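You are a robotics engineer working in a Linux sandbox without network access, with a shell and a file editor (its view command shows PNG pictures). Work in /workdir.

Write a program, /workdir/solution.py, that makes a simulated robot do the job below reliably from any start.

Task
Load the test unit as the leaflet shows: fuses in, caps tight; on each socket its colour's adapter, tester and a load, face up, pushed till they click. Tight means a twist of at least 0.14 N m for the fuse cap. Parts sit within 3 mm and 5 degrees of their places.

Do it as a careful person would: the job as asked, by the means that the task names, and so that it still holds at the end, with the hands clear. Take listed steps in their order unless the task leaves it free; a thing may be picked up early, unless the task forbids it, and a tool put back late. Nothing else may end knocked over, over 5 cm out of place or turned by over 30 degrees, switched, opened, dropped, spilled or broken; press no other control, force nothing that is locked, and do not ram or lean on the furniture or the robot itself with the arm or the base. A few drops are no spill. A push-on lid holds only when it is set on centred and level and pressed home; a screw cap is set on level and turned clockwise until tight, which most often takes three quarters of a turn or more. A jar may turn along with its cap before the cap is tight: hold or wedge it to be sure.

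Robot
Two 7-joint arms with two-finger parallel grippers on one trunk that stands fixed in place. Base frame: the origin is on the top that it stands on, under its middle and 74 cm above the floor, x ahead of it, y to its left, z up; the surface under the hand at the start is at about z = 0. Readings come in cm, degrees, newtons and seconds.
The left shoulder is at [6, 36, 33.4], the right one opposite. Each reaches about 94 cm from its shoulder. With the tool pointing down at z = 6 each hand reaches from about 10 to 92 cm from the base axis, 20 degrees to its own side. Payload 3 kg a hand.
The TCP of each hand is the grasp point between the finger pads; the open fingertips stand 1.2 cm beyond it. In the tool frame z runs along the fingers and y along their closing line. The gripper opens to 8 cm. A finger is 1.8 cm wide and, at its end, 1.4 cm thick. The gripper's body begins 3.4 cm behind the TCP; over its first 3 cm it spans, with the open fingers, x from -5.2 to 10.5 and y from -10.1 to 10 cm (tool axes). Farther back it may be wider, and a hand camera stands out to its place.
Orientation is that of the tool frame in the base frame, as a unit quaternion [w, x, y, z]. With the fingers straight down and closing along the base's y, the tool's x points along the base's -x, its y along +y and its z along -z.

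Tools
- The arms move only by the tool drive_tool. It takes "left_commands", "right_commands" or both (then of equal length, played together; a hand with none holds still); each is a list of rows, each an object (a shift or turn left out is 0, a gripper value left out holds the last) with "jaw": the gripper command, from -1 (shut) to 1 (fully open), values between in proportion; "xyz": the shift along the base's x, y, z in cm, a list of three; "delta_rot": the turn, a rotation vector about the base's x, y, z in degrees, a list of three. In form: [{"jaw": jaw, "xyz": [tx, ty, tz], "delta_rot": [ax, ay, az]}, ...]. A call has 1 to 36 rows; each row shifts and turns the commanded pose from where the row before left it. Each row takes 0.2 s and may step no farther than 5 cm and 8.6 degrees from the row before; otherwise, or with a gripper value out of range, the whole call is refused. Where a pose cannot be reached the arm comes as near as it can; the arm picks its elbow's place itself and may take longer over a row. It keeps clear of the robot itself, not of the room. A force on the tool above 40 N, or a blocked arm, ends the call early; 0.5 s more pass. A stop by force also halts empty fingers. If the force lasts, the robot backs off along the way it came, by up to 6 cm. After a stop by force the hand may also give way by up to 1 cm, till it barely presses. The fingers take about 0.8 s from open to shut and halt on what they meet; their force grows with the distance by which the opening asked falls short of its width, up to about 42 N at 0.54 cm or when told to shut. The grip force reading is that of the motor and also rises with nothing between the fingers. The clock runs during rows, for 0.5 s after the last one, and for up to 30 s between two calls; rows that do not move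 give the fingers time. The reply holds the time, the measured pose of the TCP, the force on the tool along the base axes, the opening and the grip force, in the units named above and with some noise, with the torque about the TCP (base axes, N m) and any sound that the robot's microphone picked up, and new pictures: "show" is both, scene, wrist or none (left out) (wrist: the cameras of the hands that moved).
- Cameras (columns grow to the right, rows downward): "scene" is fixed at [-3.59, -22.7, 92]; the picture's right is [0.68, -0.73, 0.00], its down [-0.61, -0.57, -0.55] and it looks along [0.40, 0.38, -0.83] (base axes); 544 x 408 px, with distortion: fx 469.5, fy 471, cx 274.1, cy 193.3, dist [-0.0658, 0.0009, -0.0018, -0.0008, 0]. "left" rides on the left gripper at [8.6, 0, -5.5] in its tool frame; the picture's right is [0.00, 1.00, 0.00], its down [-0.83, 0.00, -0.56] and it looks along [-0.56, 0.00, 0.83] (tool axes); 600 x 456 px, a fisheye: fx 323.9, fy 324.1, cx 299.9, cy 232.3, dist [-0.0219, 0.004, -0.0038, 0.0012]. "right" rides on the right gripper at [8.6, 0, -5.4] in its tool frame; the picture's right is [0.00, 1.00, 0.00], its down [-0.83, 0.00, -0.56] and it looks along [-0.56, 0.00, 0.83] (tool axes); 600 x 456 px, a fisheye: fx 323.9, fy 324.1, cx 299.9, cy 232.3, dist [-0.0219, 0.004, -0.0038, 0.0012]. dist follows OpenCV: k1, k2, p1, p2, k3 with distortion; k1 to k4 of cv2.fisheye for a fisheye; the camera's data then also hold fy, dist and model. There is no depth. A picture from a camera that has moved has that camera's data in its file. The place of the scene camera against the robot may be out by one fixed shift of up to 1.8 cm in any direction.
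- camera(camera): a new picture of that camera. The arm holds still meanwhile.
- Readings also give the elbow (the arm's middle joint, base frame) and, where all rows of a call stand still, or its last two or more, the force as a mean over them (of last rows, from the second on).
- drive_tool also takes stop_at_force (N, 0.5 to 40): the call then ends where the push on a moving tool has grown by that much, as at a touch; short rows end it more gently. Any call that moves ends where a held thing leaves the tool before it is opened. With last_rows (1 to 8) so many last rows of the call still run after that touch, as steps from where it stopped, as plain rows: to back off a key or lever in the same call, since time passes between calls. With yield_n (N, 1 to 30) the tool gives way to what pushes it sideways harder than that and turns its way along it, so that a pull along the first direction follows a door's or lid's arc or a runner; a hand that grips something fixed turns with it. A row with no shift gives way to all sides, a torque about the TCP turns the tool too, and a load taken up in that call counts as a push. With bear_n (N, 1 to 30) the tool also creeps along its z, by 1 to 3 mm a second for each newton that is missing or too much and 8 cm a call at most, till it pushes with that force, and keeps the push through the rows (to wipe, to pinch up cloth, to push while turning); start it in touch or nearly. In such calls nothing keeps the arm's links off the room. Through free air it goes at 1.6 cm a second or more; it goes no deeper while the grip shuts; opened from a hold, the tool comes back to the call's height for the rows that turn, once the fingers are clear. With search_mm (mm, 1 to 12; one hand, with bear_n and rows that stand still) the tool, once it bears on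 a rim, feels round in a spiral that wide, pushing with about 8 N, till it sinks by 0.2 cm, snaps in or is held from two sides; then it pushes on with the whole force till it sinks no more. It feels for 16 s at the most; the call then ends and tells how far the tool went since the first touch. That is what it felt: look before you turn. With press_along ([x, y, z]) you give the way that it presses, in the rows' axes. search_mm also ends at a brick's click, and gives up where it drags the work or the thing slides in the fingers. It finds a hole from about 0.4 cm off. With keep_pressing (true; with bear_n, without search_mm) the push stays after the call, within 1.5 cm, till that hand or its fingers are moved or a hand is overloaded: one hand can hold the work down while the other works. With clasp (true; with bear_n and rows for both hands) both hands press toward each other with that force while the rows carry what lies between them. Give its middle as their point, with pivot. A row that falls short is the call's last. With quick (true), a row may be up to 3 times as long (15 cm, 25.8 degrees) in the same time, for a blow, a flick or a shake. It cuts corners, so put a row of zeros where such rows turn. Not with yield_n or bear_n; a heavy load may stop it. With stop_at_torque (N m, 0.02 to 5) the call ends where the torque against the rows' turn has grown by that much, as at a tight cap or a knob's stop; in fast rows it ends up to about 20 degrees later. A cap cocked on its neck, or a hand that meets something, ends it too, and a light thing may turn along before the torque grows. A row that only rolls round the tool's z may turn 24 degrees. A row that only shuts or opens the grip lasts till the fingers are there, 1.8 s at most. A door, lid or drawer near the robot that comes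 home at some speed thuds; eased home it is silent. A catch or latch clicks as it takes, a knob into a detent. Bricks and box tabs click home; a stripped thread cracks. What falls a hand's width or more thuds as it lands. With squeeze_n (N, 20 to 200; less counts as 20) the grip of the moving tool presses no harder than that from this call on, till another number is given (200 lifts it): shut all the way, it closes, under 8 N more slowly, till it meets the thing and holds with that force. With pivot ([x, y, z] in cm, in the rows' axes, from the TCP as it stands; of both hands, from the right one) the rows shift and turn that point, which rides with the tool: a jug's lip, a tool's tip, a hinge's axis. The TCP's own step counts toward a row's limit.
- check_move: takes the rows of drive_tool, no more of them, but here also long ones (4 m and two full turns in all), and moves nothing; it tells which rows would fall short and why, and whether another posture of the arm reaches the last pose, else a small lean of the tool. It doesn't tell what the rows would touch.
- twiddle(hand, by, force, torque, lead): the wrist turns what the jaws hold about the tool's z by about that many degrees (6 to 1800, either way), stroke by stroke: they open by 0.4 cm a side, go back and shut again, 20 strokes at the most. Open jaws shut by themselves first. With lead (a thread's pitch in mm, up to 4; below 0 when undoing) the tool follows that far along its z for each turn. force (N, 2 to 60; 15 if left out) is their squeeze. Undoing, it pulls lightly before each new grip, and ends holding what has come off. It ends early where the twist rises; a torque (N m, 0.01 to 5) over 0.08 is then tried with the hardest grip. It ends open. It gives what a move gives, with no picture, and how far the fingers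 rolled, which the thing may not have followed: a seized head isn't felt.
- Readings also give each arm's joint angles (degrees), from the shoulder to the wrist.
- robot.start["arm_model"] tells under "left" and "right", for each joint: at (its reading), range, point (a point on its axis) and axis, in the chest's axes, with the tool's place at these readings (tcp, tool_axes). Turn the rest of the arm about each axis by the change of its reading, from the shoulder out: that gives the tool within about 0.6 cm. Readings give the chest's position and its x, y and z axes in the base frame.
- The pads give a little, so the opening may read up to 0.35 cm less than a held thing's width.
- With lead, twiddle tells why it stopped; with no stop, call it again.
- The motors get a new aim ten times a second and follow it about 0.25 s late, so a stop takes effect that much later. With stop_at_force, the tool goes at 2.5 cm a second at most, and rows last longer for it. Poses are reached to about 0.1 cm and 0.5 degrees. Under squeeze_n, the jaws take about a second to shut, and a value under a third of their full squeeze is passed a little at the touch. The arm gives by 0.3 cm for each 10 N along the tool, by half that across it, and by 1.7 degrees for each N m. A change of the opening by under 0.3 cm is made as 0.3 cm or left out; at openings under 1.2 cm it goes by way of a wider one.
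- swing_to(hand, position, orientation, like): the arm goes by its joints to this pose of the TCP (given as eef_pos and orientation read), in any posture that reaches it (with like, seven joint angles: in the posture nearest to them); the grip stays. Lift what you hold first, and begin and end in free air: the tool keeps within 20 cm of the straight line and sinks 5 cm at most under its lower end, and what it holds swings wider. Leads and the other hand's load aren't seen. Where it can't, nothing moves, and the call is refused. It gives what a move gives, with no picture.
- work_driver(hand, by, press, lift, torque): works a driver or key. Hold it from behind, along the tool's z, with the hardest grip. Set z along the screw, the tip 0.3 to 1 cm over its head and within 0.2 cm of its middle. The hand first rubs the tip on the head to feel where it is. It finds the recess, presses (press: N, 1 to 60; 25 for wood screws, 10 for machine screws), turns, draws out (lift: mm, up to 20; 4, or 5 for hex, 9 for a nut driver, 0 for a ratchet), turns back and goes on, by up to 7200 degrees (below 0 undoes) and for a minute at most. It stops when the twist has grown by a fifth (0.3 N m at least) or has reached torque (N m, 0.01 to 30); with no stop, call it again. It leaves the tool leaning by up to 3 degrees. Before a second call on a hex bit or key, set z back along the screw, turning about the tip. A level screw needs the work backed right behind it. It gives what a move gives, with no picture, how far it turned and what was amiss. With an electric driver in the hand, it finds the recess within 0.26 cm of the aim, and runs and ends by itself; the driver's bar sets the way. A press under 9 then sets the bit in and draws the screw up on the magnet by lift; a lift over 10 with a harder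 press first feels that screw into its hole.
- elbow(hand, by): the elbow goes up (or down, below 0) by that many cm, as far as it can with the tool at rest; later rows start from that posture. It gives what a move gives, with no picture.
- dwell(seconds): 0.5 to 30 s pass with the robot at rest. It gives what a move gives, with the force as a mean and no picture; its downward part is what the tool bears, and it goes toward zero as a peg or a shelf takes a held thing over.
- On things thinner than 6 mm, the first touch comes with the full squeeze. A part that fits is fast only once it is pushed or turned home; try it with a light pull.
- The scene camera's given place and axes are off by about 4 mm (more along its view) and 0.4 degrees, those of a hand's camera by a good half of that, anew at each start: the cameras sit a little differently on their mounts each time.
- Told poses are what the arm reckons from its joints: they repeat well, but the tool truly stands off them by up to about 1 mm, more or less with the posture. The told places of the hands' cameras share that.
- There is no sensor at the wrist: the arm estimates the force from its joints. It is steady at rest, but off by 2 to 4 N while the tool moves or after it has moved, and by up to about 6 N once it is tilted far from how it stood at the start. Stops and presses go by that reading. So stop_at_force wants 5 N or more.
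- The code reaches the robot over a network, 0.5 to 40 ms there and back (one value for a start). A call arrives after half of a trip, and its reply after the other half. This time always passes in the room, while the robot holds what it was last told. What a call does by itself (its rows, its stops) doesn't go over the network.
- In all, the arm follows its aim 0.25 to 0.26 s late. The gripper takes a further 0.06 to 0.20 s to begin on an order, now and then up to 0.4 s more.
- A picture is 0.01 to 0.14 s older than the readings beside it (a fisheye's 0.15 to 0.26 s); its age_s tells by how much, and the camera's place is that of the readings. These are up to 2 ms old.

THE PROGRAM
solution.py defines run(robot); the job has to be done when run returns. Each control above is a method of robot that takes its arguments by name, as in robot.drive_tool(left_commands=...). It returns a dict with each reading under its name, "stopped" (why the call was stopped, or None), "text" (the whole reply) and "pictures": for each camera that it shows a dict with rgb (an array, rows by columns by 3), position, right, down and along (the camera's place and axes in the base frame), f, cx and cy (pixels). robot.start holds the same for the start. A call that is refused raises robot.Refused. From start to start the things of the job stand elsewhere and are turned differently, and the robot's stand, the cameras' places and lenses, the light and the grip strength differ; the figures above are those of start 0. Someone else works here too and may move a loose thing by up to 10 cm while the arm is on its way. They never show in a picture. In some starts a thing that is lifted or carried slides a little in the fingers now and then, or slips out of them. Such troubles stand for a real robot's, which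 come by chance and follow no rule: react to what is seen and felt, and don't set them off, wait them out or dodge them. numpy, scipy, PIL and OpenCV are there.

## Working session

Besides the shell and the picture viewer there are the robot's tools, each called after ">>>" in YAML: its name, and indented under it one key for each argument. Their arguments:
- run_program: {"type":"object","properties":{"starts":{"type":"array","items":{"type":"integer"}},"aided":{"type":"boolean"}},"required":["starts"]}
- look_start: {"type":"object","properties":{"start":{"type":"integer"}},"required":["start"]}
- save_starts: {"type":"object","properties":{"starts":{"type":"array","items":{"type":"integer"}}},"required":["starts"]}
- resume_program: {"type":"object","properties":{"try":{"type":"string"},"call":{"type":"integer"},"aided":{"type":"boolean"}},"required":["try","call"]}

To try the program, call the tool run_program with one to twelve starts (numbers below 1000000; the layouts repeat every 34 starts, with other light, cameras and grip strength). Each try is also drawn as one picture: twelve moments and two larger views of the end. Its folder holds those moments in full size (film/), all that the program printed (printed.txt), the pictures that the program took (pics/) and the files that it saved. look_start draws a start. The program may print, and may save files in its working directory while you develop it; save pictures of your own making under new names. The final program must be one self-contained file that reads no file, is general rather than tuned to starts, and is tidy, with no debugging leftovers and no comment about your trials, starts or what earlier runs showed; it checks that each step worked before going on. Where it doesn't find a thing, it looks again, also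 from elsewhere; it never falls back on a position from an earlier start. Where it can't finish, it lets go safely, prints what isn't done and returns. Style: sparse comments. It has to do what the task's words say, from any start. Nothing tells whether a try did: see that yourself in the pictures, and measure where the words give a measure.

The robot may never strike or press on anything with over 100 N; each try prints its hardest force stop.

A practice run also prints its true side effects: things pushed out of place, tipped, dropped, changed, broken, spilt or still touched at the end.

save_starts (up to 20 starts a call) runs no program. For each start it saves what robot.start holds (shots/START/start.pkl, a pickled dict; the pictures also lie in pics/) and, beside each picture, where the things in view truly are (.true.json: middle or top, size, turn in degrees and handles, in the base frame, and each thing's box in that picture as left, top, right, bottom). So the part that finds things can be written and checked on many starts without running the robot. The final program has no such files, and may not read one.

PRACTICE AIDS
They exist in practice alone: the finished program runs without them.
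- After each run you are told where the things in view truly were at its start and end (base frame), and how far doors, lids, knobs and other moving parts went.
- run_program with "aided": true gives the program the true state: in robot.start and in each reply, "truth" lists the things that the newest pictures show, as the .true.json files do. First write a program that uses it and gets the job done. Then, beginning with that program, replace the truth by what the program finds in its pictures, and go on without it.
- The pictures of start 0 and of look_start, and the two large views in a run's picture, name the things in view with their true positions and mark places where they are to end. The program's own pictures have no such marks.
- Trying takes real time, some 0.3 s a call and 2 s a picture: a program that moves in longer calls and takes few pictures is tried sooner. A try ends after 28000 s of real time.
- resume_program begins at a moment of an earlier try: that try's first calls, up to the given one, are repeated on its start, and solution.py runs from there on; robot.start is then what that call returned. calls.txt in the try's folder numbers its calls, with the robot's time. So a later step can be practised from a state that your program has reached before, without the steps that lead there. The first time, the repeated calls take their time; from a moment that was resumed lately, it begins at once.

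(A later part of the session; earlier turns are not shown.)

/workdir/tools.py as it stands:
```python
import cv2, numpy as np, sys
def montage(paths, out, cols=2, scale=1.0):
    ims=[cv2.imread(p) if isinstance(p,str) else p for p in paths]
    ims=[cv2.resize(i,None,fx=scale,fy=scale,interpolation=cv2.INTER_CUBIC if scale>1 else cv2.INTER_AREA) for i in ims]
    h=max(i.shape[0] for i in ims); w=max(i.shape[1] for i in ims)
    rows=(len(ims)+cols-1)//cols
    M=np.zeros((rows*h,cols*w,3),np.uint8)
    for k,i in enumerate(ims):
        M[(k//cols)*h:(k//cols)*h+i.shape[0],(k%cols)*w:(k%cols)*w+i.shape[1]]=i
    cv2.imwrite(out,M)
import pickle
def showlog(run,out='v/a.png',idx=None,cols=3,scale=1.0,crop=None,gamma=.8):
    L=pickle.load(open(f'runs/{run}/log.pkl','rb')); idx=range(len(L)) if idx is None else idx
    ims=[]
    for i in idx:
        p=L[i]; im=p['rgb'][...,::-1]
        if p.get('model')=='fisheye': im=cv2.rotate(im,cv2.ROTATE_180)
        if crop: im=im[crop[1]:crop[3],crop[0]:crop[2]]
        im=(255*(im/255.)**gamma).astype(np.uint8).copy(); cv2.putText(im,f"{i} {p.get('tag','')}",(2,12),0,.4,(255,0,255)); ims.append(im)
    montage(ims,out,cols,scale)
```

```bash
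cd /workdir && cat src/p_job.py; cat mk.py devtail.py full.py
```

```text
# Camera places in the unit's frame, with the hand's yaw and pitch.
SURVEY = [(-5, -30, 32, 30, 20), (-22, -28, 32, 15, 24), (-22, -9, 32, 0, 24), (-5, -14, 27, 65, 12),
          (-5, -6, 32, 0, 20), (-5, 14, 27, -65, 12), (-22, 9, 32, 0, 24), (-22, 28, 32, -15, 24),
          (-5, 30, 32, -30, 20)]
SURVEY_SHIFTS = ((0, 0, 0), (2, 5, 1), (-3, -5, 1))
PROBES = ((0, 0), (0.18, 0), (-0.18, 0), (0, 0.18), (0, -0.18))
RESTS_ON = {"cap": "fuse", "tester": "adapter", "load": "tester"}
TRIES = 5


class Job:
    def __init__(self, robot):
        self.robot, self.arms = robot, [Arm(robot, side) for side in ("left", "right")]
        self.arm = self.room = self.plan = self.held = self.hold = None
        self.surveys, self.stale, self.doubted = 0, False, []

    def check(self, stopped):
        """Whether a touch that was asked for ended the move. Any other stop is a failure."""
        if self.held and ("left the tool" in (stopped or "") or self.arm.read("grip_width") < 0.5):
            lost, self.held, self.stale = self.held, None, True
            raise Failed(f"the {lost} slipped out")
        if stopped and "asked" not in stopped:
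            raise Failed(f"the arm stopped: {stopped[:60]}")
        return bool(stopped)

    def go(self, *poses, **options):
        return self.check(self.arm.move(*poses, **options))

    def travel(self, goal, **options):
        points = hand_points(8.0 if options.get("opening") == 8 else 5.0)[::2]
        if self.held:
            points = np.vstack([points, Frame.tool(self.hold).local(self.held.points)])
        for _ in range(3):
            self.arm.unwind()
            way = self.plan.route(goal, points) if self.plan else self.arm.arc(self.arm.pose, goal)
            stopped = self.arm.move(*way, **options)
            if stopped != "out of reach":
                break
        self.check(stopped)
        self.arm.unwind()

    def rise(self):
        if self.arm.pose[2] < CARRY - 1:
            self.go(*descent(self.arm.pose)[1::-1])

    def shut(self, squeeze):
        self.check(self.arm.send([{"jaw": -1}], squeeze_n=squeeze))
        return self.arm.read("grip_width")

    def let_go(self, by=1.0):
        self.held = None
        self.check(self.arm.send([{"jaw": min(8, self.arm.read("grip_width") + by) / 4 - 1}]))

    def locate(self):
        """Finds the unit, takes the arm that is nearest to it and parks the other."""
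        score, unit = find_unit([View(picture) for picture in self.robot.start["pictures"].values()])
        for bearing in (40, 15, -10):
            if score > 0.2:
                break
            for arm in self.arms:
                arm.stand_by(bearing, 20)
            scene = View(self.robot.camera(camera="scene")["pictures"]["scene"])
            score, unit = find_unit([scene] + [arm.look() for arm in self.arms])
        note("unit", score, unit.origin)  #DBG
        if score <= 0.2:
            raise Failed("the test unit was not found")
        self.arm, idle = sorted(self.arms, key=lambda arm: np.linalg.norm(arm.shoulder - unit.origin))
        idle.stand_by(35)
        self.arm.stand_by()
        for _ in SURVEY_SHIFTS:
            views = self.look_round(unit)
            found, mount, support = calibrate(views, unit)
            note("cal", found.origin, found.yaw, support)  #DBG
            if support > 0.35:
                break
        else:
            raise Failed("the test unit could not be measured")
        for view in views:
            view.camera = view.told @ mount
        self.arm.mount, self.room = mount, Room(found, self.arms)
        self.plan = Planner(self.arm, self.room)
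        self.take_stock(views)

    def look_round(self, unit):
        views, shift = [], SURVEY_SHIFTS[self.surveys % len(SURVEY_SHIFTS)]
        self.surveys += 1
        for *place, yaw, pitch in SURVEY:
            angles = unit.yaw + yaw, pitch, 0
            pose = np.r_[unit(np.add(place, shift)) - Frame.tool((0, 0, 0, *angles))(CAMERA_IN_TOOL), angles]
            if self.arm.reaches(pose):
                self.travel(pose, opening=8, rest=1)
                views.append(self.arm.look())
        return views

    def take_stock(self, views=None):
        """Finds the parts that are not fitted yet; where some are missing, it looks again from other places."""
        room = self.room
        for _ in SURVEY_SHIFTS:
            views = views or self.look_round(room.unit)
            wanted = collections.Counter((kind, COLOURS[channel] if kind in ("adapter", "tester") else None)
                                         for kind in KINDS for channel in range(4) if (kind, channel) not in room.fitted)
            corners = room.unit.origin[:2] + ((-42, -45), (22, 45))
            found = [part for sort in wanted for part in find_parts(views, *sort, *corners)]
            room.loose = []
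            for part in sorted(found, key=lambda part: -part.score):
                if part.score > 0.52 and wanted[part.kind, part.colour] and room.has_place_for(part):
                    wanted[part.kind, part.colour] -= 1
                    room.loose.append(part.settled(room.unit.yaw))
            room.map_clutter(views)
            views, self.stale = None, False
            note("stock", len(room.loose), dict(+wanted))  #DBG
            if not wanted.total():
                return

    def pick(self, part, home):
        """Takes a loose part, and tells whether it can be fitted as it is held."""
        for _ in range(8):
            grip = self.plan.grip(part, home, 45)
            if not grip:
                raise Failed(f"no room to take the {part}")
            pose = tool_at(part.frame, grip.hold)
            if self.arm.can_follow(self.arm.arc(self.arm.pose, hover(pose))[3::4] + descent(pose)[1:]):
                break
            note("unreachable", pose)  #DBG
            self.plan.avoid.append(pose)
        else:
            raise Failed(f"the {part} is out of reach")
        note("pick", part, self.room.unit.local(part.middle)[:2], grip.cost, grip.hold, grip.opening, grip.direct)  #DBG
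        self.travel(hover(pose), opening=grip.opening)
        self.come_down(raised(pose, LOOK_HEIGHT), pose, 12)
        frame, support = fit_flat(part.shape, [self.arm.look()], part.frame, (0.3, 0.3, 0.07, 3), (12, 7, 4, 3, 2))
        note("low", support, part.frame.local(frame.origin), frame.yaw - part.frame.yaw)  #DBG
        if support > 0.42:
            part.frame = frame if part.nose else Frame(frame.origin, part.frame.axes)
        elif all(np.linalg.norm(part.middle - place) > 0.7 for place in self.doubted):
            self.doubted.append(part.middle)
            self.stale = True
            raise Failed(f"the {part} is not where it was")
        pose = tool_at(part.frame, grip.hold)
        self.go(raised(pose, LOOK_HEIGHT - 0.3))
        self.come_down(pose, pose, 9)
        x, _, z = part.frame.local(self.arm.frame.origin)
        width, least = self.shut(part.squeeze), 2 * part.size[1][1]
        note("shut", width, x, z)  #DBG
        if not least - 0.35 < width < grip.opening - 0.2:
            self.stale = True
            self.let_go(grip.opening - width)
            raise Failed(f"the {part} was missed")
        yaw = 90 * round(grip.hold[3] / 90) if part.nose else 0
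        self.held, self.hold = part, np.array([x, 0, z, yaw, grip.hold[4], 0])
        self.room.loose.remove(part)
        self.rise()
        return grip.direct and width < least + 0.25

    def come_down(self, pose, grasp, force):
        if self.go(pose, stop_at_force=force, rest=1) and self.arm.frame.origin[2] > pose[2] + 0.3:
            self.plan.avoid.append(grasp)
            self.stale = True
            raise Failed("something is in the hand's way")

    def put_down(self, home):
        """Stands the held part on a free place, from where it can be taken for its home."""
        part, opening = self.held, round(min(8, self.arm.read("grip_width") + 1.2), 1)
        spot = self.plan.spot(part, self.hold, opening, home)
        if not spot:
            raise Failed(f"no free place for the {part}")
        self.travel(hover(tool_at(spot, self.hold)), rest=1)
        self.feel_hold(self.arm.look())
        pose = tool_at(spot, self.hold)
        note("put", part, self.room.unit.local(spot.origin)[:2], spot.yaw)  #DBG
        self.go(raised(pose, LOOK_HEIGHT), raised(pose, 1.2))
        self.go(raised(pose, -0.1), step=0.2, stop_at_force=6)
        self.let_go(1.2)
        part.frame = spot
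        self.room.loose.append(part)
        self.rise()

    def feel_hold(self, view):
        """Measures how the part sits between the fingers, and returns how far that is from what was thought."""
        def hold(step):
            return self.hold + (step[0], 0, step[1], 0, step[2], 0)

        tool = view.camera.inverse() @ view.tool
        step, support = fit(self.held.shape, [view], lambda step, _: tool @ Frame.tool(hold(step)).inverse(),
                            (0.2, 0.15, 3), (20, 12, 7, 4, 3, 2), 1)
        note("hand", support, step)  #DBG
        if support > 0.35:
            self.hold = hold(step)
        return step

    def sight(self, kind, channel, mark, pitch):
        """Looks down at a point of a channel. Returns the view and the part's home as this view shows it."""
        unit, height = self.room.unit, 12.5 if KINDS[kind].nose else 16
        x, _, z = Frame.tool((0, 0, height, 0, pitch, 0))(CAMERA_IN_TOOL)
        x = min(5.5, mark - x - (z - 5) * math.tan(math.radians(27 - pitch)))
        self.travel(tool_at(unit, (x, CHANNEL_Y[channel], height, 0, pitch, 0)), rest=1)
        view, near = self.arm.look(), range(max(0, channel - 1), min(4, channel + 2))
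        seen, support = fit_flat(unit_shape(near), [view], unit, (0.15, 0.15, 0.1, 0.3), (8, 4, 3, 2))
        shift = unit.inverse() @ self.plan.home(kind, channel)
        note("sight", support, (unit @ shift).local((seen @ shift).origin), seen.yaw - unit.yaw)  #DBG
        return view, (seen if support > 0.4 else unit) @ shift

    def aim(self, part, channel):
        """The held part's home, measured in the same picture as the part itself."""
        below = self.room.fitted.get((RESTS_ON.get(part.kind), channel)) if part.nose else None
        mark = self.room.unit.local(below.middle)[0] if below else 2 if part.nose else 4.2
        view, home = self.sight(part.kind, channel, mark, self.hold[4])
        self.feel_hold(view)
        if below:
            port = Frame((below.size[0][0], 0, 0))
            seen, support = fit_flat(below.shape, [view], home @ port.inverse(), (0.15, 0.1, 0.04, 1), (8, 4, 3, 2))
            note("below", support, home.local((seen @ port).origin), seen.yaw - home.yaw)  #DBG
            if support > 0.4:
                home = seen @ port
        return home

    def push(self, part, home, approach=True):
        """Brings the held part home along its way in, and tells whether it got there. If not, it backs out."""
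        depth, beyond, force, slack = {"fuse": (2.3, -0.55, 7, 1.2), "cap": (1.8, 0.15, 7, 0.3)}.get(
            part.kind, (part.nose, 0.9, 24, 0.3))
        way = home.axes[:, 0] if part.nose else -home.axes[:, 2]
        goal = tool_at(home, self.hold)

        def at(distance):
            return goal + np.r_[way * distance, 0, 0, 0]

        start = at(-depth - 0.6)
        if approach:
            self.go(raised(start, self.arm.pose[2] - start[2]), raised(start, 2.5))
            self.come_down(start, start, 10)
        self.go(at(beyond), step=0.2, stop_at_force=force)
        reached = (self.arm.frame.origin - goal[:3]) @ way
        note("push", part, home.local(self.arm.frame.origin) - self.hold[:3], self.arm.read("wrist_force"), self.arm.reply.get("heard"))  #DBG
        if part.nose and "heard" not in self.arm.reply and reached > 0.3 - depth:
            self.go(at(reached + 0.5), step=0.15, stop_at_force=10)
            reached = (self.arm.frame.origin - goal[:3]) @ way
            note("again", reached, self.arm.read("wrist_force"), self.arm.reply.get("heard"))  #DBG
        self.go(at(reached if reached > -slack else -depth - 0.6))
        return reached > -slack

    def screw(self, home):
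        """Turns the cap clockwise, stroke by stroke, until two strokes running end against a rising twist."""
        upright, tight = tool_at(home, (0, 0, 2.25, 38, 0, 0)), 0
        self.go(upright - (0, 0, 0, 38, 0, 0))
        for _ in range(24):
            self.go(upright, spin=20)
            self.shut(30)
            stopped = self.go(upright - (0, 0, 0, 76, 0, 0), spin=6 if tight else 13, stop_at_torque=0.25)
            twist = self.arm.read("moment")[2]
            trace.append("%d%s%.2f" % (upright[3] - self.arm.frame.yaw + 180 * np.sign(self.arm.frame.yaw), "!" if stopped else ":", twist))  #DBG
            tight = tight + 1 if stopped or twist > 0.27 else 0
            self.let_go()
            if tight == 2:
                break
        self.go(upright - (0, 0, 0, 38, 0, 0), spin=20)
        note("screw", " ".join(trace)); trace.clear()  #DBG
        return tight == 2

    def inspect(self, part, channel, pitch):
        """How far a fitted part is seen to lie from its home, or None if it is not seen there."""
        shape = Shape().prism(circle(0.48), 2, 2.5, 3.75, "any", (None, "solid")) if part.kind == "fuse" else part.shape
        mark = self.room.unit.local(self.plan.home(part.kind, channel)(part.centre))[0]
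        view, home = self.sight(part.kind, channel, mark, pitch)
        home = home @ Frame((0, 0, -0.47 * (part.kind == "cap")))
        spread = (0.4, 0.1, 0.05, 1) if part.nose else (0.03, 0.05, 0.4, 1)
        part.frame, support = fit_flat(shape, [view], home, spread, (10, 6, 4, 3, 2))
        note("seen", support, home.local(part.frame.origin))  #DBG
        return np.linalg.norm(part.frame.origin - home.origin) if support > 0.3 else None

    def fit_part(self, part, channel):
        home = self.plan.home(part.kind, channel)
        for other in self.plan.blockers(part, home):
            self.pick(other, None)
            self.put_down(None)
        for _ in range(3):
            if self.pick(part, home):
                break
            self.put_down(home)
        else:
            raise Failed(f"no good grip on the {part}")
        for first, second in PROBES:
            home = self.aim(part, channel) @ Frame((0, second, first) if part.nose else (first, second, 0))
            if self.push(part, home):
                break
            self.rise()
        else:
            raise Failed(f"the {part} does not go in")
        self.let_go()
        self.stale = True
        if part.kind == "cap":
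            self.screw(home)
        self.rise()
        self.inspect(part, channel, self.hold[4])
        self.room.fitted[part.kind, channel], self.stale = part, False

    def choose(self, kind, channels):
        """The part and the channel that are easiest to do next."""
        pairs = [(len(self.plan.blockers(part, self.plan.home(kind, channel))), channel, part)
                 for channel in channels for part in self.room.loose
                 if part.kind == kind and part.colour in (None, COLOURS[channel])]
        if not pairs:
            self.stale = True
            raise Failed(f"no {kind} was found")
        pairs.sort(key=lambda pair: pair[:2])
        best, limit = pairs[0], 5
        for pair in pairs:
            grip = self.plan.grip(pair[2], self.plan.home(kind, pair[1]), limit - 3 * pair[0])
            if grip:
                best, limit = pair, grip.cost + 3 * pair[0] - 0.5
        return best[2], best[1]

    def fit_all(self, kind):
        tries = {channel: 0 for channel in range(4)
                 if kind not in RESTS_ON or (RESTS_ON[kind], channel) in self.room.fitted}
        while tries:
            channels = [channel for channel in tries if tries[channel] == min(tries.values())]
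            channel = channels[0]
            try:
                self.recover()
                part, channel = self.choose(kind, channels)
                self.fit_part(part, channel)
                del tries[channel]
            except (Failed, self.robot.Refused) as why:
                print(f"{COLOURS[channel]} channel, {kind}: {why}")
                tries[channel] += 1
                if tries[channel] == TRIES:
                    del tries[channel]

    def recover(self):
        """Gets the hand up and empty, and the list of loose parts up to date."""
        self.rise()
        if self.held:
            self.put_down(None)
        if self.stale:
            self.take_stock()

    def finish(self):
        if self.room:
            self.stale = False
            self.recover()
            self.travel(tool_at(self.room.unit, (-5, 0, 30, 0, 0, 0)))


def run(robot):
    job = Job(robot)
    try:
        job.locate()
        for kind in KINDS:
            job.fit_all(kind)
    except (Failed, robot.Refused) as why:
        print("Stopped:", why)
    job.finish()
    left = [f"{kind} of the {COLOURS[channel]} channel" for kind in KINDS for channel in range(4)
            if not job.room or (kind, channel) not in job.room.fitted]
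    print("Not done: " + ", ".join(left) if left else "The test unit is loaded.")
import sys,glob
src=''.join(open(f).read() for f in sorted(glob.glob('/workdir/src/*.py')))
if sys.argv[1]=='final': out=''.join(l for l in src.splitlines(True) if '#DBG' not in l).rstrip()+'\n'
else: out=src+open('/workdir/devtail.py').read()+'\n'+open('/workdir/'+sys.argv[1]).read()
open('/workdir/solution.py','w').write(out); compile(out,'solution.py','exec'); print(len(out.split('\n')),'lines')


import pickle as _pk, time as _tm
np.set_printoptions(precision=2, suppress=True, linewidth=220)
class Recorder:
    def __init__(s, robot):
        s.r = robot; s.start = robot.start; s.Refused = robot.Refused; s.f = open('rec.pkl', 'wb'); s.n = 0; s.last = robot.start; s.t0 = _tm.time()
        s.put('start', {}, robot.start)
    def put(s, name, k, reply):
        d = dict(reply)
        if d.get('pictures'):
            d['pictures'] = {c: dict(p, rgb=cv2.imencode('.png', p['rgb'], [cv2.IMWRITE_PNG_COMPRESSION, 1])[1]) for c, p in d['pictures'].items()}
        _pk.dump((name, k, d), s.f); s.f.flush()
    def __getattr__(s, name):
        def call(**k):
            s.n += 1
            try: reply = getattr(s.r, name)(**k)
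            except s.r.Refused as e:
                s.put(name, k, {'refused': str(e)}); note('REFUSED', name, e); raise
            s.put(name, k, reply)
            if 'time' in reply: s.last = reply
            odd = [l[:220] for l in reply.get('text', '').split('\n') if 'out of reach' in l or (l.startswith('stopped') and 'asked' not in l) or (l.startswith('heard') and 'snap' not in l)]
            if odd and name != 'check_move': note('ODD', odd)
            return reply
        return call

trace=[]; REC=[None]; LOG=open('log.txt','w') if __name__!='built' else None
def _f(a):
    if isinstance(a,(float,np.floating)): return '%.2f'%a
    if isinstance(a,(list,tuple)) and any(isinstance(x,str) for x in a): return ' / '.join(map(str,a))
    if isinstance(a,(np.ndarray,list,tuple)): return '['+' '.join(('%.2f'%x).rstrip('0').rstrip('.') for x in np.ravel(a))+']'
    return str(a)
def note(*a):
    r=REC[0]; LOG.write('%d %.0f '%(r.n,r.last.get('time',0))+' '.join(map(_f,a))+'\n'); LOG.flush()
_print=print
def print(*a):
    _print(*a); note('PRINT',*a)
_run=run
def run(robot):
    REC[0]=Recorder(robot); t0=_tm.process_time()
    try: main(REC[0])
    except Exception as e:
        import traceback; print('CRASH',repr(e),' < '.join('%s:%d'%(f.name,f.lineno) for f in traceback.extract_tb(e.__traceback__)[::-1]))
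    finally: print('end t=%s cpu=%.0f calls=%d'%(REC[0].last.get('time'),_tm.process_time()-t0,REC[0].n))
main=_run
```

```bash
cd /workdir && cat e4.py; cat ld.py; ls; ls runs | tail -20; cat runs/029_start1/log.txt | head -120
```

```text
OFF=[(0,0),(0.25,0),(0,0.25),(-0.2,-0.2)]
class J(Job):
    k=0
    def feel_hold(self, view):
        if self.held.kind!='fuse': return Job.feel_hold(self,view)
    def screw(self,home): return True
    def tr(self,part):
        nm={'fuse':'cartridge','cap':'fuse cap','adapter':'adapter','tester':'tester','load':'load'}[part.kind]
        F=self.arm.frame; T=[t for t in self.arm.reply.get('truth',[]) if nm in t['name']]
        if not T: return ''
        t=min(T,key=lambda t:np.linalg.norm(np.subtract(t['centre'],F.origin)))
        return 'T %s tilt %s yaw %s rel %s'%(t['centre'],t['tilt'],t['yaw'],_f(F.local(t['centre'])))
    def push(self, part, home, approach=True):
        depth, beyond, force, slack = {"fuse": (2.3, -0.55, 7, 1.2), "cap": (1.8, 0.15, 7, 0.3)}.get(part.kind, (part.nose, 0.9, 24, 0.3))
        way = home.axes[:, 0] if part.nose else -home.axes[:, 2]
        a,b=OFF[self.k%4]; self.k+=1
        goal = tool_at(home@Frame((0,a,b) if part.nose else (a,b,0)), self.hold); goal0=tool_at(home,self.hold)
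        def at(distance): return goal + np.r_[way * distance, 0, 0, 0]
        start = at(-depth - 0.6)
        self.go(raised(start, self.arm.pose[2] - start[2]), raised(start, 2.5))
        self.come_down(start, start, 10)
        miss=start[:3]-self.arm.frame.origin; goal[:3]+=miss
        self.go(at(-depth-0.3),rest=1)
        def where(): return home.axes.T@(self.arm.frame.origin-goal0[:3])
        note('pre',part,(a,b),'miss',miss,'at',where(),self.tr(part))
        self.go(at(beyond), step=0.2, stop_at_force=min(force,10))
        reached = (self.arm.frame.origin - goal0[:3]) @ way
        note("push", where(), self.arm.read("wrist_force"), self.arm.reply.get("heard"),self.tr(part))
        if reached<-slack:
            t0=self.arm.reply['time']
            s=self.arm.send([{}],bear_n=force if part.nose else 8,search_mm=5,press_along=way.tolist())
            reached = (self.arm.frame.origin - goal0[:3]) @ way
            keys=[l for l in self.arm.reply['text'].split('\n') if not l.startswith(('left_','right_','time','chest','left joints','right joints'))]
            note('search',self.arm.reply['time']-t0,where(),self.arm.read("wrist_force"),self.tr(part),keys)
            if reached<-slack: self.go(self.arm.pose+np.r_[way*(-depth-.6-reached),0,0,0])
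        return reached > -slack
def main(robot):
    job=J(robot)
    if int(robot.start['left_eef_pos'][0]*100)%2: KINDS['fuse']=KINDS['fuse']._replace(squeeze=42)
    print('squeeze',KINDS['fuse'].squeeze)
    job.locate()
    global TRIES,PROBES
    TRIES=2; PROBES=((0,0),(0,0))
    for kind in KINDS: job.fit_all(kind)
    job.finish()
import glob,sys,types
def source(): return ''.join(open(f).read() for f in sorted(glob.glob('/workdir/src/*.py')))
open('/workdir/built.py','w').write(source())
sys.path.insert(0,'/workdir')
from built import *
import pickle,time,json
from tools import montage
np.set_printoptions(precision=2,suppress=True,linewidth=200)
def rec(run):
    f=open(glob.glob(f'/workdir/runs/{run}*/rec.pkl')[0] if '_' not in run else f'/workdir/runs/{run}/rec.pkl','rb'); out=[]
    while True:
        try: n,k,d=pickle.load(f)
        except EOFError: return out
        for p in (d.get('pictures') or {}).values(): p['rgb']=cv2.imdecode(p['rgb'],1)
        out.append((n,k,d))
def pics(R): return [p for n,k,d in R if n=='camera' for p in d['pictures'].values()]
def show(v,rot=True):
    im=np.uint8(np.clip(v.rgb*(.6+.2*v.free[...,None]),0,255))[...,::-1]
    return cv2.rotate(im,cv2.ROTATE_180) if rot else im.copy()
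def truths(R,upto=None):
    T={}
    for n,k,d in R[:upto]:
        for t in d.get('truth') or []: T[(t['name'],tuple(t['centre']))]=t
    return list(T.values())
def survey(run,n=9):
    R=rec(run); idx=[i for i,r in enumerate(R) if r[0]=='camera'][:n]
    V=[]
    for i in idx:
        h=R[i][1]['camera']; d=[x[2] for x in R[:i] if 'time' in x[2]][-1]; w,x,y,z=d[h+'_orientation']
        v=View(R[i][2]['pictures'][h],d[h+'_grip_width']); v.tool=Frame(d[h+'_eef_pos'],Rotation.from_quat([x,y,z,w]).as_matrix()); V.append(v)
    return V,truths(R,idx[-1]+1),R
RUNS=sorted([p.split('/')[-2] for p in glob.glob('/workdir/runs/02[4567]*/rec.pkl')],key=lambda r:int(r.split('start')[1]))
def looks(run,skip=9):
    R=rec(run); last=R[0][2]; out=[]
    for i,(n,k,d) in enumerate(R):
        if 'time' in d: last=d
        if n=='camera':
            h=k['camera']; w,x,y,z=last[h+'_orientation']
            out.append((d['pictures'][h],Frame(last[h+'_eef_pos'],Rotation.from_quat([x,y,z,w]).as_matrix()),last[h+'_grip_width'],last.get('truth')))
    return out[skip:]

def calibrated(run):
    V,T,R=survey(run)
    y=min((20,-20,30),key=lambda y:abs(y-np.mean([t['centre'][1] for t in T if t['name']=='power adapter'])+23.5))
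    u,m,sup=calibrate(V,Frame.flat(45.3,y+.3))
    for v in V: v.camera=v.told@m
    return V,T,u,m,sup
def overlay(v,shape,F,level=2,k=3,crop=True,reach=3,pad=25):
    "F in camera axes"
    P,A,Tg,w=shape.match(v,F,reach,level); px=v.lens(F(P))
    im=cv2.resize(np.uint8(255*np.clip(v.rgb/230,0,1)**.7)[...,::-1],None,fx=k,fy=k,interpolation=cv2.INTER_CUBIC)
    for p,t in zip(px,w): cv2.circle(im,tuple(np.int32((p+.5)*k).tolist()),1,(255,0,255) if t>.5 else (255,255,0),-1)
    if crop and len(px):
        a=np.int32(np.maximum(px.min(0)-pad,0)*k); b=np.int32((px.max(0)+pad)*k); im=im[a[1]:b[1],a[0]:b[0]]
    return cv2.rotate(im,cv2.ROTATE_180)
def R_(n): return [r for r in RUNS if r.endswith('start%d'%n)][0]
def ortho(V,lo,hi,z,cell=.1):
    P=grid(np.arange(lo[0],hi[0],cell),np.arange(lo[1],hi[1],cell),[z])[:,:,0]; tot=0; W=1e-3
    for v in V:
        px=v.pixel(P); w=v.sees(px)*(900/((P-v.camera.origin)**2).sum(-1))**3; tot=tot+v.sample(v.rgb,px)*w[...,None]; W=W+w
    return np.uint8(np.clip(tot/W[...,None]*1.2,0,255))[::-1,::-1,::-1].copy()
def draw(im,p,hi,cell=.1,col=(255,0,255),txt=''):
    (x0,y0,_),(x1,y1,_)=p.size; Q=p.frame([(x0,y0,0),(x1,y0,0),(x1+p.nose,0,0),(x1,y1,0),(x0,y1,0)])[:,:2]
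    q=np.int32((np.array(hi)-Q)[:,::-1]/cell); cv2.polylines(im,[q],True,col,1); cv2.putText(im,txt,tuple(q.max(0).tolist()),0,.4,col)
__pycache__
a.txt
b.txt
ba.pkl
ba.py
base.py
base2.py
built.py
cal.pkl
det
devtail.py
dist.py
e1.py
e2.py
e3.py
e4.py
fa.npy
fb.npy
fitunit.py
full.py
ik2.py
kin.py
kin2.py
ld.py
lst.py
m2.py
meas.py
mk.py
pics
runs
shots
solution.py
src
start0
t1.py
t10.py
t11.py
t12.py
t13.py
t14.py
t15.py
t16.py
t17.py
t18.py
t19.py
t2.py
t20.py
t21.py
t22.py
t23.py
t24.py
t25.py
t26.py
t3.py
t4.py
t5.py
t6.py
t6c.py
t7.py
t8.py
t9.py
tools.py
unitfit.pkl
v
vis.py
026_start21
026_start22
027_start23
027_start25
027_start26
027_start27
027_start28
027_start29
027_start30
027_start31
027_start32
027_start33
028_start0
028_start11
029_start0
029_start1
029_start11
029_start2
029_start3
029_start5
0 0 PRINT squeeze 42
0 0 unit 0.82 [45.2 19.6 0]
4 13 unwind [14 17.8 30.7 112.2 11.9 58.6 67.4] [26.1 16.4 17.6 111.9 16.6 59.4 64.1] [0.02 -0.01 -0.03]
7 16 unwind [30.1 1.6 25.3 131.8 26 58 54.3] [30.1 1.6 25.2 131.7 26 58.1 54.3] [0.03 0.05 0.01]
9 16 unwind [30.1 1.6 25.2 131.7 26 58.1 54.3] [30.1 1.6 25.2 131.8 26 58.1 54.3] [0.03 0.05 -0]
23 31 cal [45.11 20.01 0] -0.05 0.73
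23 31 stock 20 {}
24 31 pick fuse [-30.22 -12.43] 1.04 [0 0 3.4 -15 8 0] 2.50 True
26 57 unwind [38.9 -17.1 36.7 169.3 31.7 32.9 30.8] [71.3 -14.3 -1.4 170.3 12.5 29.4 43.6] [0.05 0.02 -0.06]
28 60 low 0.85 [-0.08 -0.01 0.01] -0.04
31 64 shut 0.92 0.01 3.36
34 70 unwind [36.1 4.1 -30 141.4 4 43.1 3] [9 3.6 -3.1 141.3 1.3 43.1 5] [-0.01 0.02 0]
35 70 sight 1.00 [-0.13 -0.02 0.02] 0.02
38 74 pre fuse [0 0] miss [0.02 -0 -0.01] at [-0.01 0 2.59] T [49.7, 31.2, 8.7] tilt 0 yaw 16.0 rel [-0.22 -0.05 1.45]
39 76 push [-0.01 -0.02 0.48] [0.7 -0.1 -1.2] None T [49.7, 31.2, 6.6] tilt 0 yaw 16.0 rel [-0.21 -0.03 1.44]
43 79 sight 1.00 [-0.11 0.02 -0.06] 0.02
43 79 seen 0.93 [-0 -0.01 -0.06]
44 79 pick fuse [-25.72 -25.99] 1.09 [0 0 3.4 15 0 0] 2.50 True
46 85 unwind [43.1 4.8 28.5 149.1 -5.3 26.8 90.9] [70.6 4.4 1.8 148.9 -0.2 26.7 87.2] [-0.01 -0.05 0.01]
48 88 low 0.80 [-0.09 -0.05 -0] -0.05
51 93 shut 0.92 0.02 3.34
54 97 sight 1.00 [-0.13 -0.06 -0.03] -0.01
57 100 pre fuse [0.25 0] miss [0.01 -0.01 0.02] at [0.24 0 2.64] T [50.0, 23.7, 8.7] tilt 1 yaw -11.0 rel [-0.05 0.01 1.45]
58 102 push [0.27 -0.03 2.45] [0.3 -0.6 1.1] None T [50.0, 23.7, 8.5] tilt 1 yaw -11.0 rel [-0.02 0.04 1.46]
59 107 ODD stopped in row 1 (left hand): the force on the tool passed its limit at 40 N (the readings are from after the stop); the commanded pose is now the measured one
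59 107 search 5.30 [-0.07 0.14 0.36] [-0.6 -0.1 0.6] T [49.7, 23.8, 6.4] tilt 1 yaw -11.0 rel [-0.06 -0.02 1.47] the left tool went since the first touch: [-0.34, 0.16, -2.08] / stops so far: 1, the hardest at 40 N / stopped in row 1 (left hand): the force on the tool passed its limit at 40 N (the readings are from after the stop); the commanded pose is now the measured one
63 110 sight 1.00 [-0.09 -0.05 -0.01] -0.02
63 110 seen 0.70 [-0 0.03 -0.12]
64 110 pick fuse [-6.01 35.94] 0.95 [0 0 3.4 45 0 0] 2.50 True
66 115 unwind [10.8 -3.9 -43.3 158.8 -6.6 24 18.8] [-24.4 -2.9 -6.9 158.8 -1.4 24 15.1] [0.03 0.02 0.01]
68 118 low 0.83 [-0.17 -0.09 -0.01] -0.01
71 122 shut 0.92 -0.07 3.39
74 126 sight 1.00 [-0.08 0.01 0.01] 0.02
77 129 pre fuse [0 0.25] miss [0.01 -0 -0.01] at [-0.03 0.26 2.6] T [49.8, 16.5, 8.7] tilt 1 yaw 53.0 rel [-0.17 -0.03 1.5]
78 130 push [-0.02 0.26 2.43] [-0.2 0.4 -0.8] None T [49.8, 16.5, 8.5] tilt 1 yaw 53.0 rel [-0.16 -0.03 1.53]
79 135 ODD stopped in row 1 (left hand): it sank and bears again, or is held from two sides; the commanded pose is now the measured one
79 135 search 4.80 [-0.04 0.04 0.23] [-1.7 0.3 0.1] T [49.7, 16.3, 6.3] tilt 2 yaw 53.0 rel [-0.08 -0 1.53] the left tool went since the first touch: [-0.03, -0.22, -2.18] / stops so far: 1, the hardest at 40 N / stopped in row 1 (left hand): it sank and bears again, or is held from two sides; the commanded pose is now the measured one
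83 138 sight 1.00 [-0.07 0 0] -0.05
83 138 seen 0.92 [-0 0.04 -0.09]
84 138 pick fuse [-18.54 9.45] 2.14 [0 0 3.4 0 25 0] 2.50 True
87 144 low 0.86 [-0 0.04 -0] 0.07
90 147 shut 0.92 -0.02 3.39
93 152 unwind [3.8 23.2 25.4 114.6 2.4 66.5 28] [19.3 21.4 9 114.5 9 67.1 23.1] [0 0.01 0]
94 152 sight 1.00 [-0.06 -0.03 -0] 0.02
97 155 pre fuse [-0.2 -0.2] miss [-0 0.02 0.01] at [-0.21 -0.21 2.59] T [49.6, 8.5, 8.7] tilt 0 yaw -10.0 rel [-0.71 -0.01 1.3]
98 157 push [-0.18 -0.21 2.4] [0.4 0.6 -0.8] None T [49.6, 8.5, 8.5] tilt 0 yaw -10.0 rel [-0.69 -0.01 1.32]
99 161 ODD stopped in row 1 (left hand): it sank and bears again, or is held from two sides; the commanded pose is now the measured one
99 161 search 4.40 [-0.14 0.03 0.53] [-0.3 -0.6 -1.5] T [49.6, 8.7, 6.6] tilt 0 yaw -10.0 rel [-0.66 -0.05 1.37] the left tool went since the first touch: [0.02, 0.24, -1.87] / stops so far: 1, the hardest at 40 N / stopped in row 1 (left hand): it sank and bears again, or is held from two sides; the commanded pose is now the measured one
103 164 sight 1.00 [-0.05 -0.02 0.01] 0.01
103 164 seen 0.99 [-0 -0.01 -0.24]
104 164 pick cap [-30.72 -21.52] 0.92 [0 0 2.4 30 0 0] 4.30 True
106 169 unwind [49.6 -3.8 28.8 159.6 4.4 23.5 104.1] [64.8 -3.3 13 159.2 1.6 24 106.2] [0.02 -0 -0.02]
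108 172 low 0.97 [-0.06 -0.01 -0.03] -0.19
111 176 shut 2.67 0.01 2.41
114 182 unwind [39.1 -0.8 -33.1 149.1 -1 31.8 6.8] [39.1 -0.9 -33.1 149.1 -1 31.8 6.8] [-0.04 0.06 0.03]
115 182 sight 0.99 [-0.11 -0.01 -0.02] -0.01
115 182 hand 0.56 [0.08 -0.06 0.93]
118 186 pre cap [0 0] miss [0.01 0 -0] at [0.01 0.01 2.15] T [49.8, 31.2, 9.8] tilt 1 yaw -162.0 rel [-0 -0.06 0.99]
119 189 push [-0.1 0.01 0.03] [-1.6 0.6 -6.5] None T [49.7, 31.2, 7.7] tilt 0 yaw -164.0 rel [-0.02 -0.05 0.97]
122 192 unwind [38.9 5 -31.8 148.2 5.5 28.4 2.1] [12.7 4.6 -6.4 148.2 1.2 28.2 5.2] [0.02 -0 0.04]
124 193 sight 0.90 [-0.1 -0.02 0.02] 0.01
124 193 seen 0.65 [0 0.03 0.31]
125 193 pick cap [7.14 29.81] 0.84 [0 0 2.4 -30 0 0] 4.30 True
128 199 low 0.98 [-0.02 0.09 -0.03] 0.32
131 203 shut 2.72 0.01 2.43
134 206 sight 0.93 [-0.11 0 -0.02] -0.01
134 206 hand 0.63 [0.01 -0.1 0.72]
137 210 pre cap [0.25 0] miss [-0.02 0.02 -0.04] at [0.25 0.03 2.09] T [49.7, 31.3, 7.7] tilt 0 yaw -164.0 rel [0.29 7.52 2.97]
138 212 push [0.25 -0.02 0.66] [0.1 -0.1 2.2] None T [49.7, 31.3, 7.7] tilt 0 yaw -164.0 rel [0.3 7.56 1.56]
139 215 ODD stopped in row 1 (left hand): it sank and bears again, or is held from two sides; the commanded pose is now the measured one
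139 215 search 2.70 [0.1 0.01 0.05] [-0.1 -0.4 0.2] T [49.7, 31.3, 7.7] tilt 0 yaw -164.0 rel [0.13 7.53 0.98] the left tool went since the first touch: [-0.15, 0.03, -0.56] / stops so far: 1, the hardest at 40 N / stopped in row 1 (left hand): it sank and bears again, or is held from two sides; the commanded pose is now the measured one
143 217 sight 0.86 [-0.1 -0.02 -0.01] -0.01
143 217 seen 0.71 [0 0.01 0.34]
144 217 pick cap [-30.58 -3.41] 1.56 [0 0 2.4 -45 25 0] 4.30 True
146 222 unwind [37.2 -15.8 25.3 167.7 16.5 52.4 2.2] [58.5 -14.5 1.9 167.9 8.5 51.1 8.4] [-0.04 0 -0.01]
148 225 low 1.00 [0 0.02 -0] -0.02
151 229 shut 2.72 0.02 2.36
154 233 sight 0.93 [-0.11 -0.03 0.05] -0.01
154 233 hand 0.53 [0.03 0.03 0.33]
157 236 pre cap [0 0.25] miss [-0.03 -0.01 -0.03] at [0.03 0.27 2.12] T [49.7, 16.5, 9.9] tilt 0 yaw -121.0 rel [-0.35 -0 0.91]
158 240 push [-0 0.15 0.2] [1.3 0.1 0.1] None T [49.7, 16.4, 7.9] tilt 0 yaw -121.0 rel [-0.41 0.02 0.97]
162 242 sight 0.94 [-0.07 0.01 0.01] 0.04
162 242 seen 0.92 [-0.01 0.01 0.28]
163 242 pick cap [16.78 27.83] 1.45 [0 0 2.4 -75 -15 0] 4.30 True
165 249 unwind [11 24.9 -28.4 120.2 39.4 45.2 -120.3] [-31.4 22.2 15 122.4 15.7 37.6 -104.9] [-0.04 0.06 0.02]
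167 253 low 0.50 [0.04 0.08 0] -0.17
170 257 shut 2.72 -0.02 2.44
173 266 unwind [-28.7 9.2 59.9 145.2 -43.2 22.5 68.9] [42.4 4.1 -9.1 146.8 -25.1 18.4 56.4] [0.02 -0.02 0.02]
174 266 sight 0.86 [-0.09 -0.01 -0.03] -0.01
174 266 hand 0.71 [0.13 -0.01 0.06]
177 270 pre cap [-0.2 -0.2] miss [-0.02 0.01 -0.06] at [-0.19 -0.15 2.08] T [49.7, 8.6, 9.7] tilt 0 yaw -84.0 rel [0.21 0 1.06]
178 273 push [-0.13 -0.23 0.68] [-0.5 0.6 2] None T [49.7, 8.5, 8.3] tilt 0 yaw -84.0 rel [0.27 -0.02 1.05]
179 280 ODD stopped in row 1 (left hand): it sank and bears again, or is held from two sides; the commanded pose is now the measured one
179 280 search 7.70 [-0.16 0.01 0.05] [-1.2 -0.1 3.5] T [49.7, 8.8, 7.7] tilt 0 yaw -83.0 rel [0.23 0.04 1.02] the left tool went since the first touch: [0.03, 0.23, -0.3] / stops so far: 1, the hardest at 40 N / stopped in row 1 (left hand): it sank and bears again, or is held from two sides; the commanded pose is now the measured one
183 283 sight 0.78 [-0.13 0 -0.07] -0.10
183 283 seen 0.76 [-0 -0 0.37]
184 283 pick red adapter [-8.14 18.63] 1.19 [-3.3 0 0.5 0 0 0] 5.90 True
186 287 unwind [20.3 -17.8 -32.9 173 -23.5 23.7 9.9] [-6 -16 1.2 173.6 1.1 22.4 -6.3] [-0 0.02 -0.01]
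188 291 low 0.82 [-0.13 0.03 0.05] -0.22
191 295 shut 4.37 -3.34 0.50
194 298 sight 0.71 [-0.13 0.01 0.05] -0.09
194 298 hand 0.72 [0.04 -0.08 -0.67]
197 302 pre red adapter [0 0] miss [-0.02 0.01 -0] at [-1.94 -0.02 -0.03] T [41.5, 31.3, 3.1] tilt 90 yaw -90.0 rel [-1.75 0.04 0.53]
198 304 push [-0.77 -0.02 -0.02] [0.5 -0.3 -1.4] None T [42.7, 31.3, 3.2] tilt 90 yaw -90.0 rel [-1.78 0.04 0.44]
199 313 ODD stopped in row 1 (left hand): it sank and bears again, or is held from two sides; the commanded pose is now the measured one
199 313 search 8.60 [-0.19 0.02 0.07] [-0.5 0 -1.5] T [43.3, 31.3, 3.2] tilt 90 yaw -90.0 rel [-1.8 0.01 0.51] the left tool went since the first touch: [0.56, 0.03, 0.05] / heard: snap / stops so far: 1, the hardest at 40 N / stopped in row 1 (left hand): it sank and bears again, or is held from two sides; the commanded pose is now the measured one
203 317 sight 0.80 [-0.15 -0.02 0] -0.03
203 317 seen 0.97 [-0.11 0.01 0.03]
204 317 pick load [-6.76 -10.55] 1.45 [-2.4 0 0.59 0 -15 0] 4.30 True
206 321 unwind [2.8 -3.1 36.7 166 -7.3 1.8 16.2] [14.8 -2.6 22.4 165.6 -16.4 2.2 23] [-0.03 -0.06 0.06]
208 325 low 0.85 [-0.16 0.02 -0.09] -0.04
211 329 shut 2.74 -2.44 0.59
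214 334 unwind [38.2 -15.3 44.7 173.4 -7.2 8.5 59.5] [56.6 -11.7 17.3 171.5 -37.7 10.9 80.4] [-0 0.01 0.03]
215 334 hand 0.53 [-0.02 -0 -0.94]
215 334 put load [-27.27 -19] -30.05
220 342 pick green adapter [-7.39 26.77] 0.96 [-3.3 0 0.5 0 0 0] 5.90 True
221 343 unwind [36.3 -15.9 46.6 173.8 -10.9 7.5 63.3] [49.4 -12.4 25.6 172 -36.7 9.5 80.7] [-0.01 0.02 -0.01]
223 350 unwind [17.4 -14.8 -43.4 168.3 -25 24.8 0.6] [-20.9 -11.7 2.1 169.1 1.3 22.8 -17.4] [0.04 -0 0]
225 353 low 0.81 [-0.09 0.03 0.04] 0.31
228 358 shut 4.37 -3.34 0.48
```

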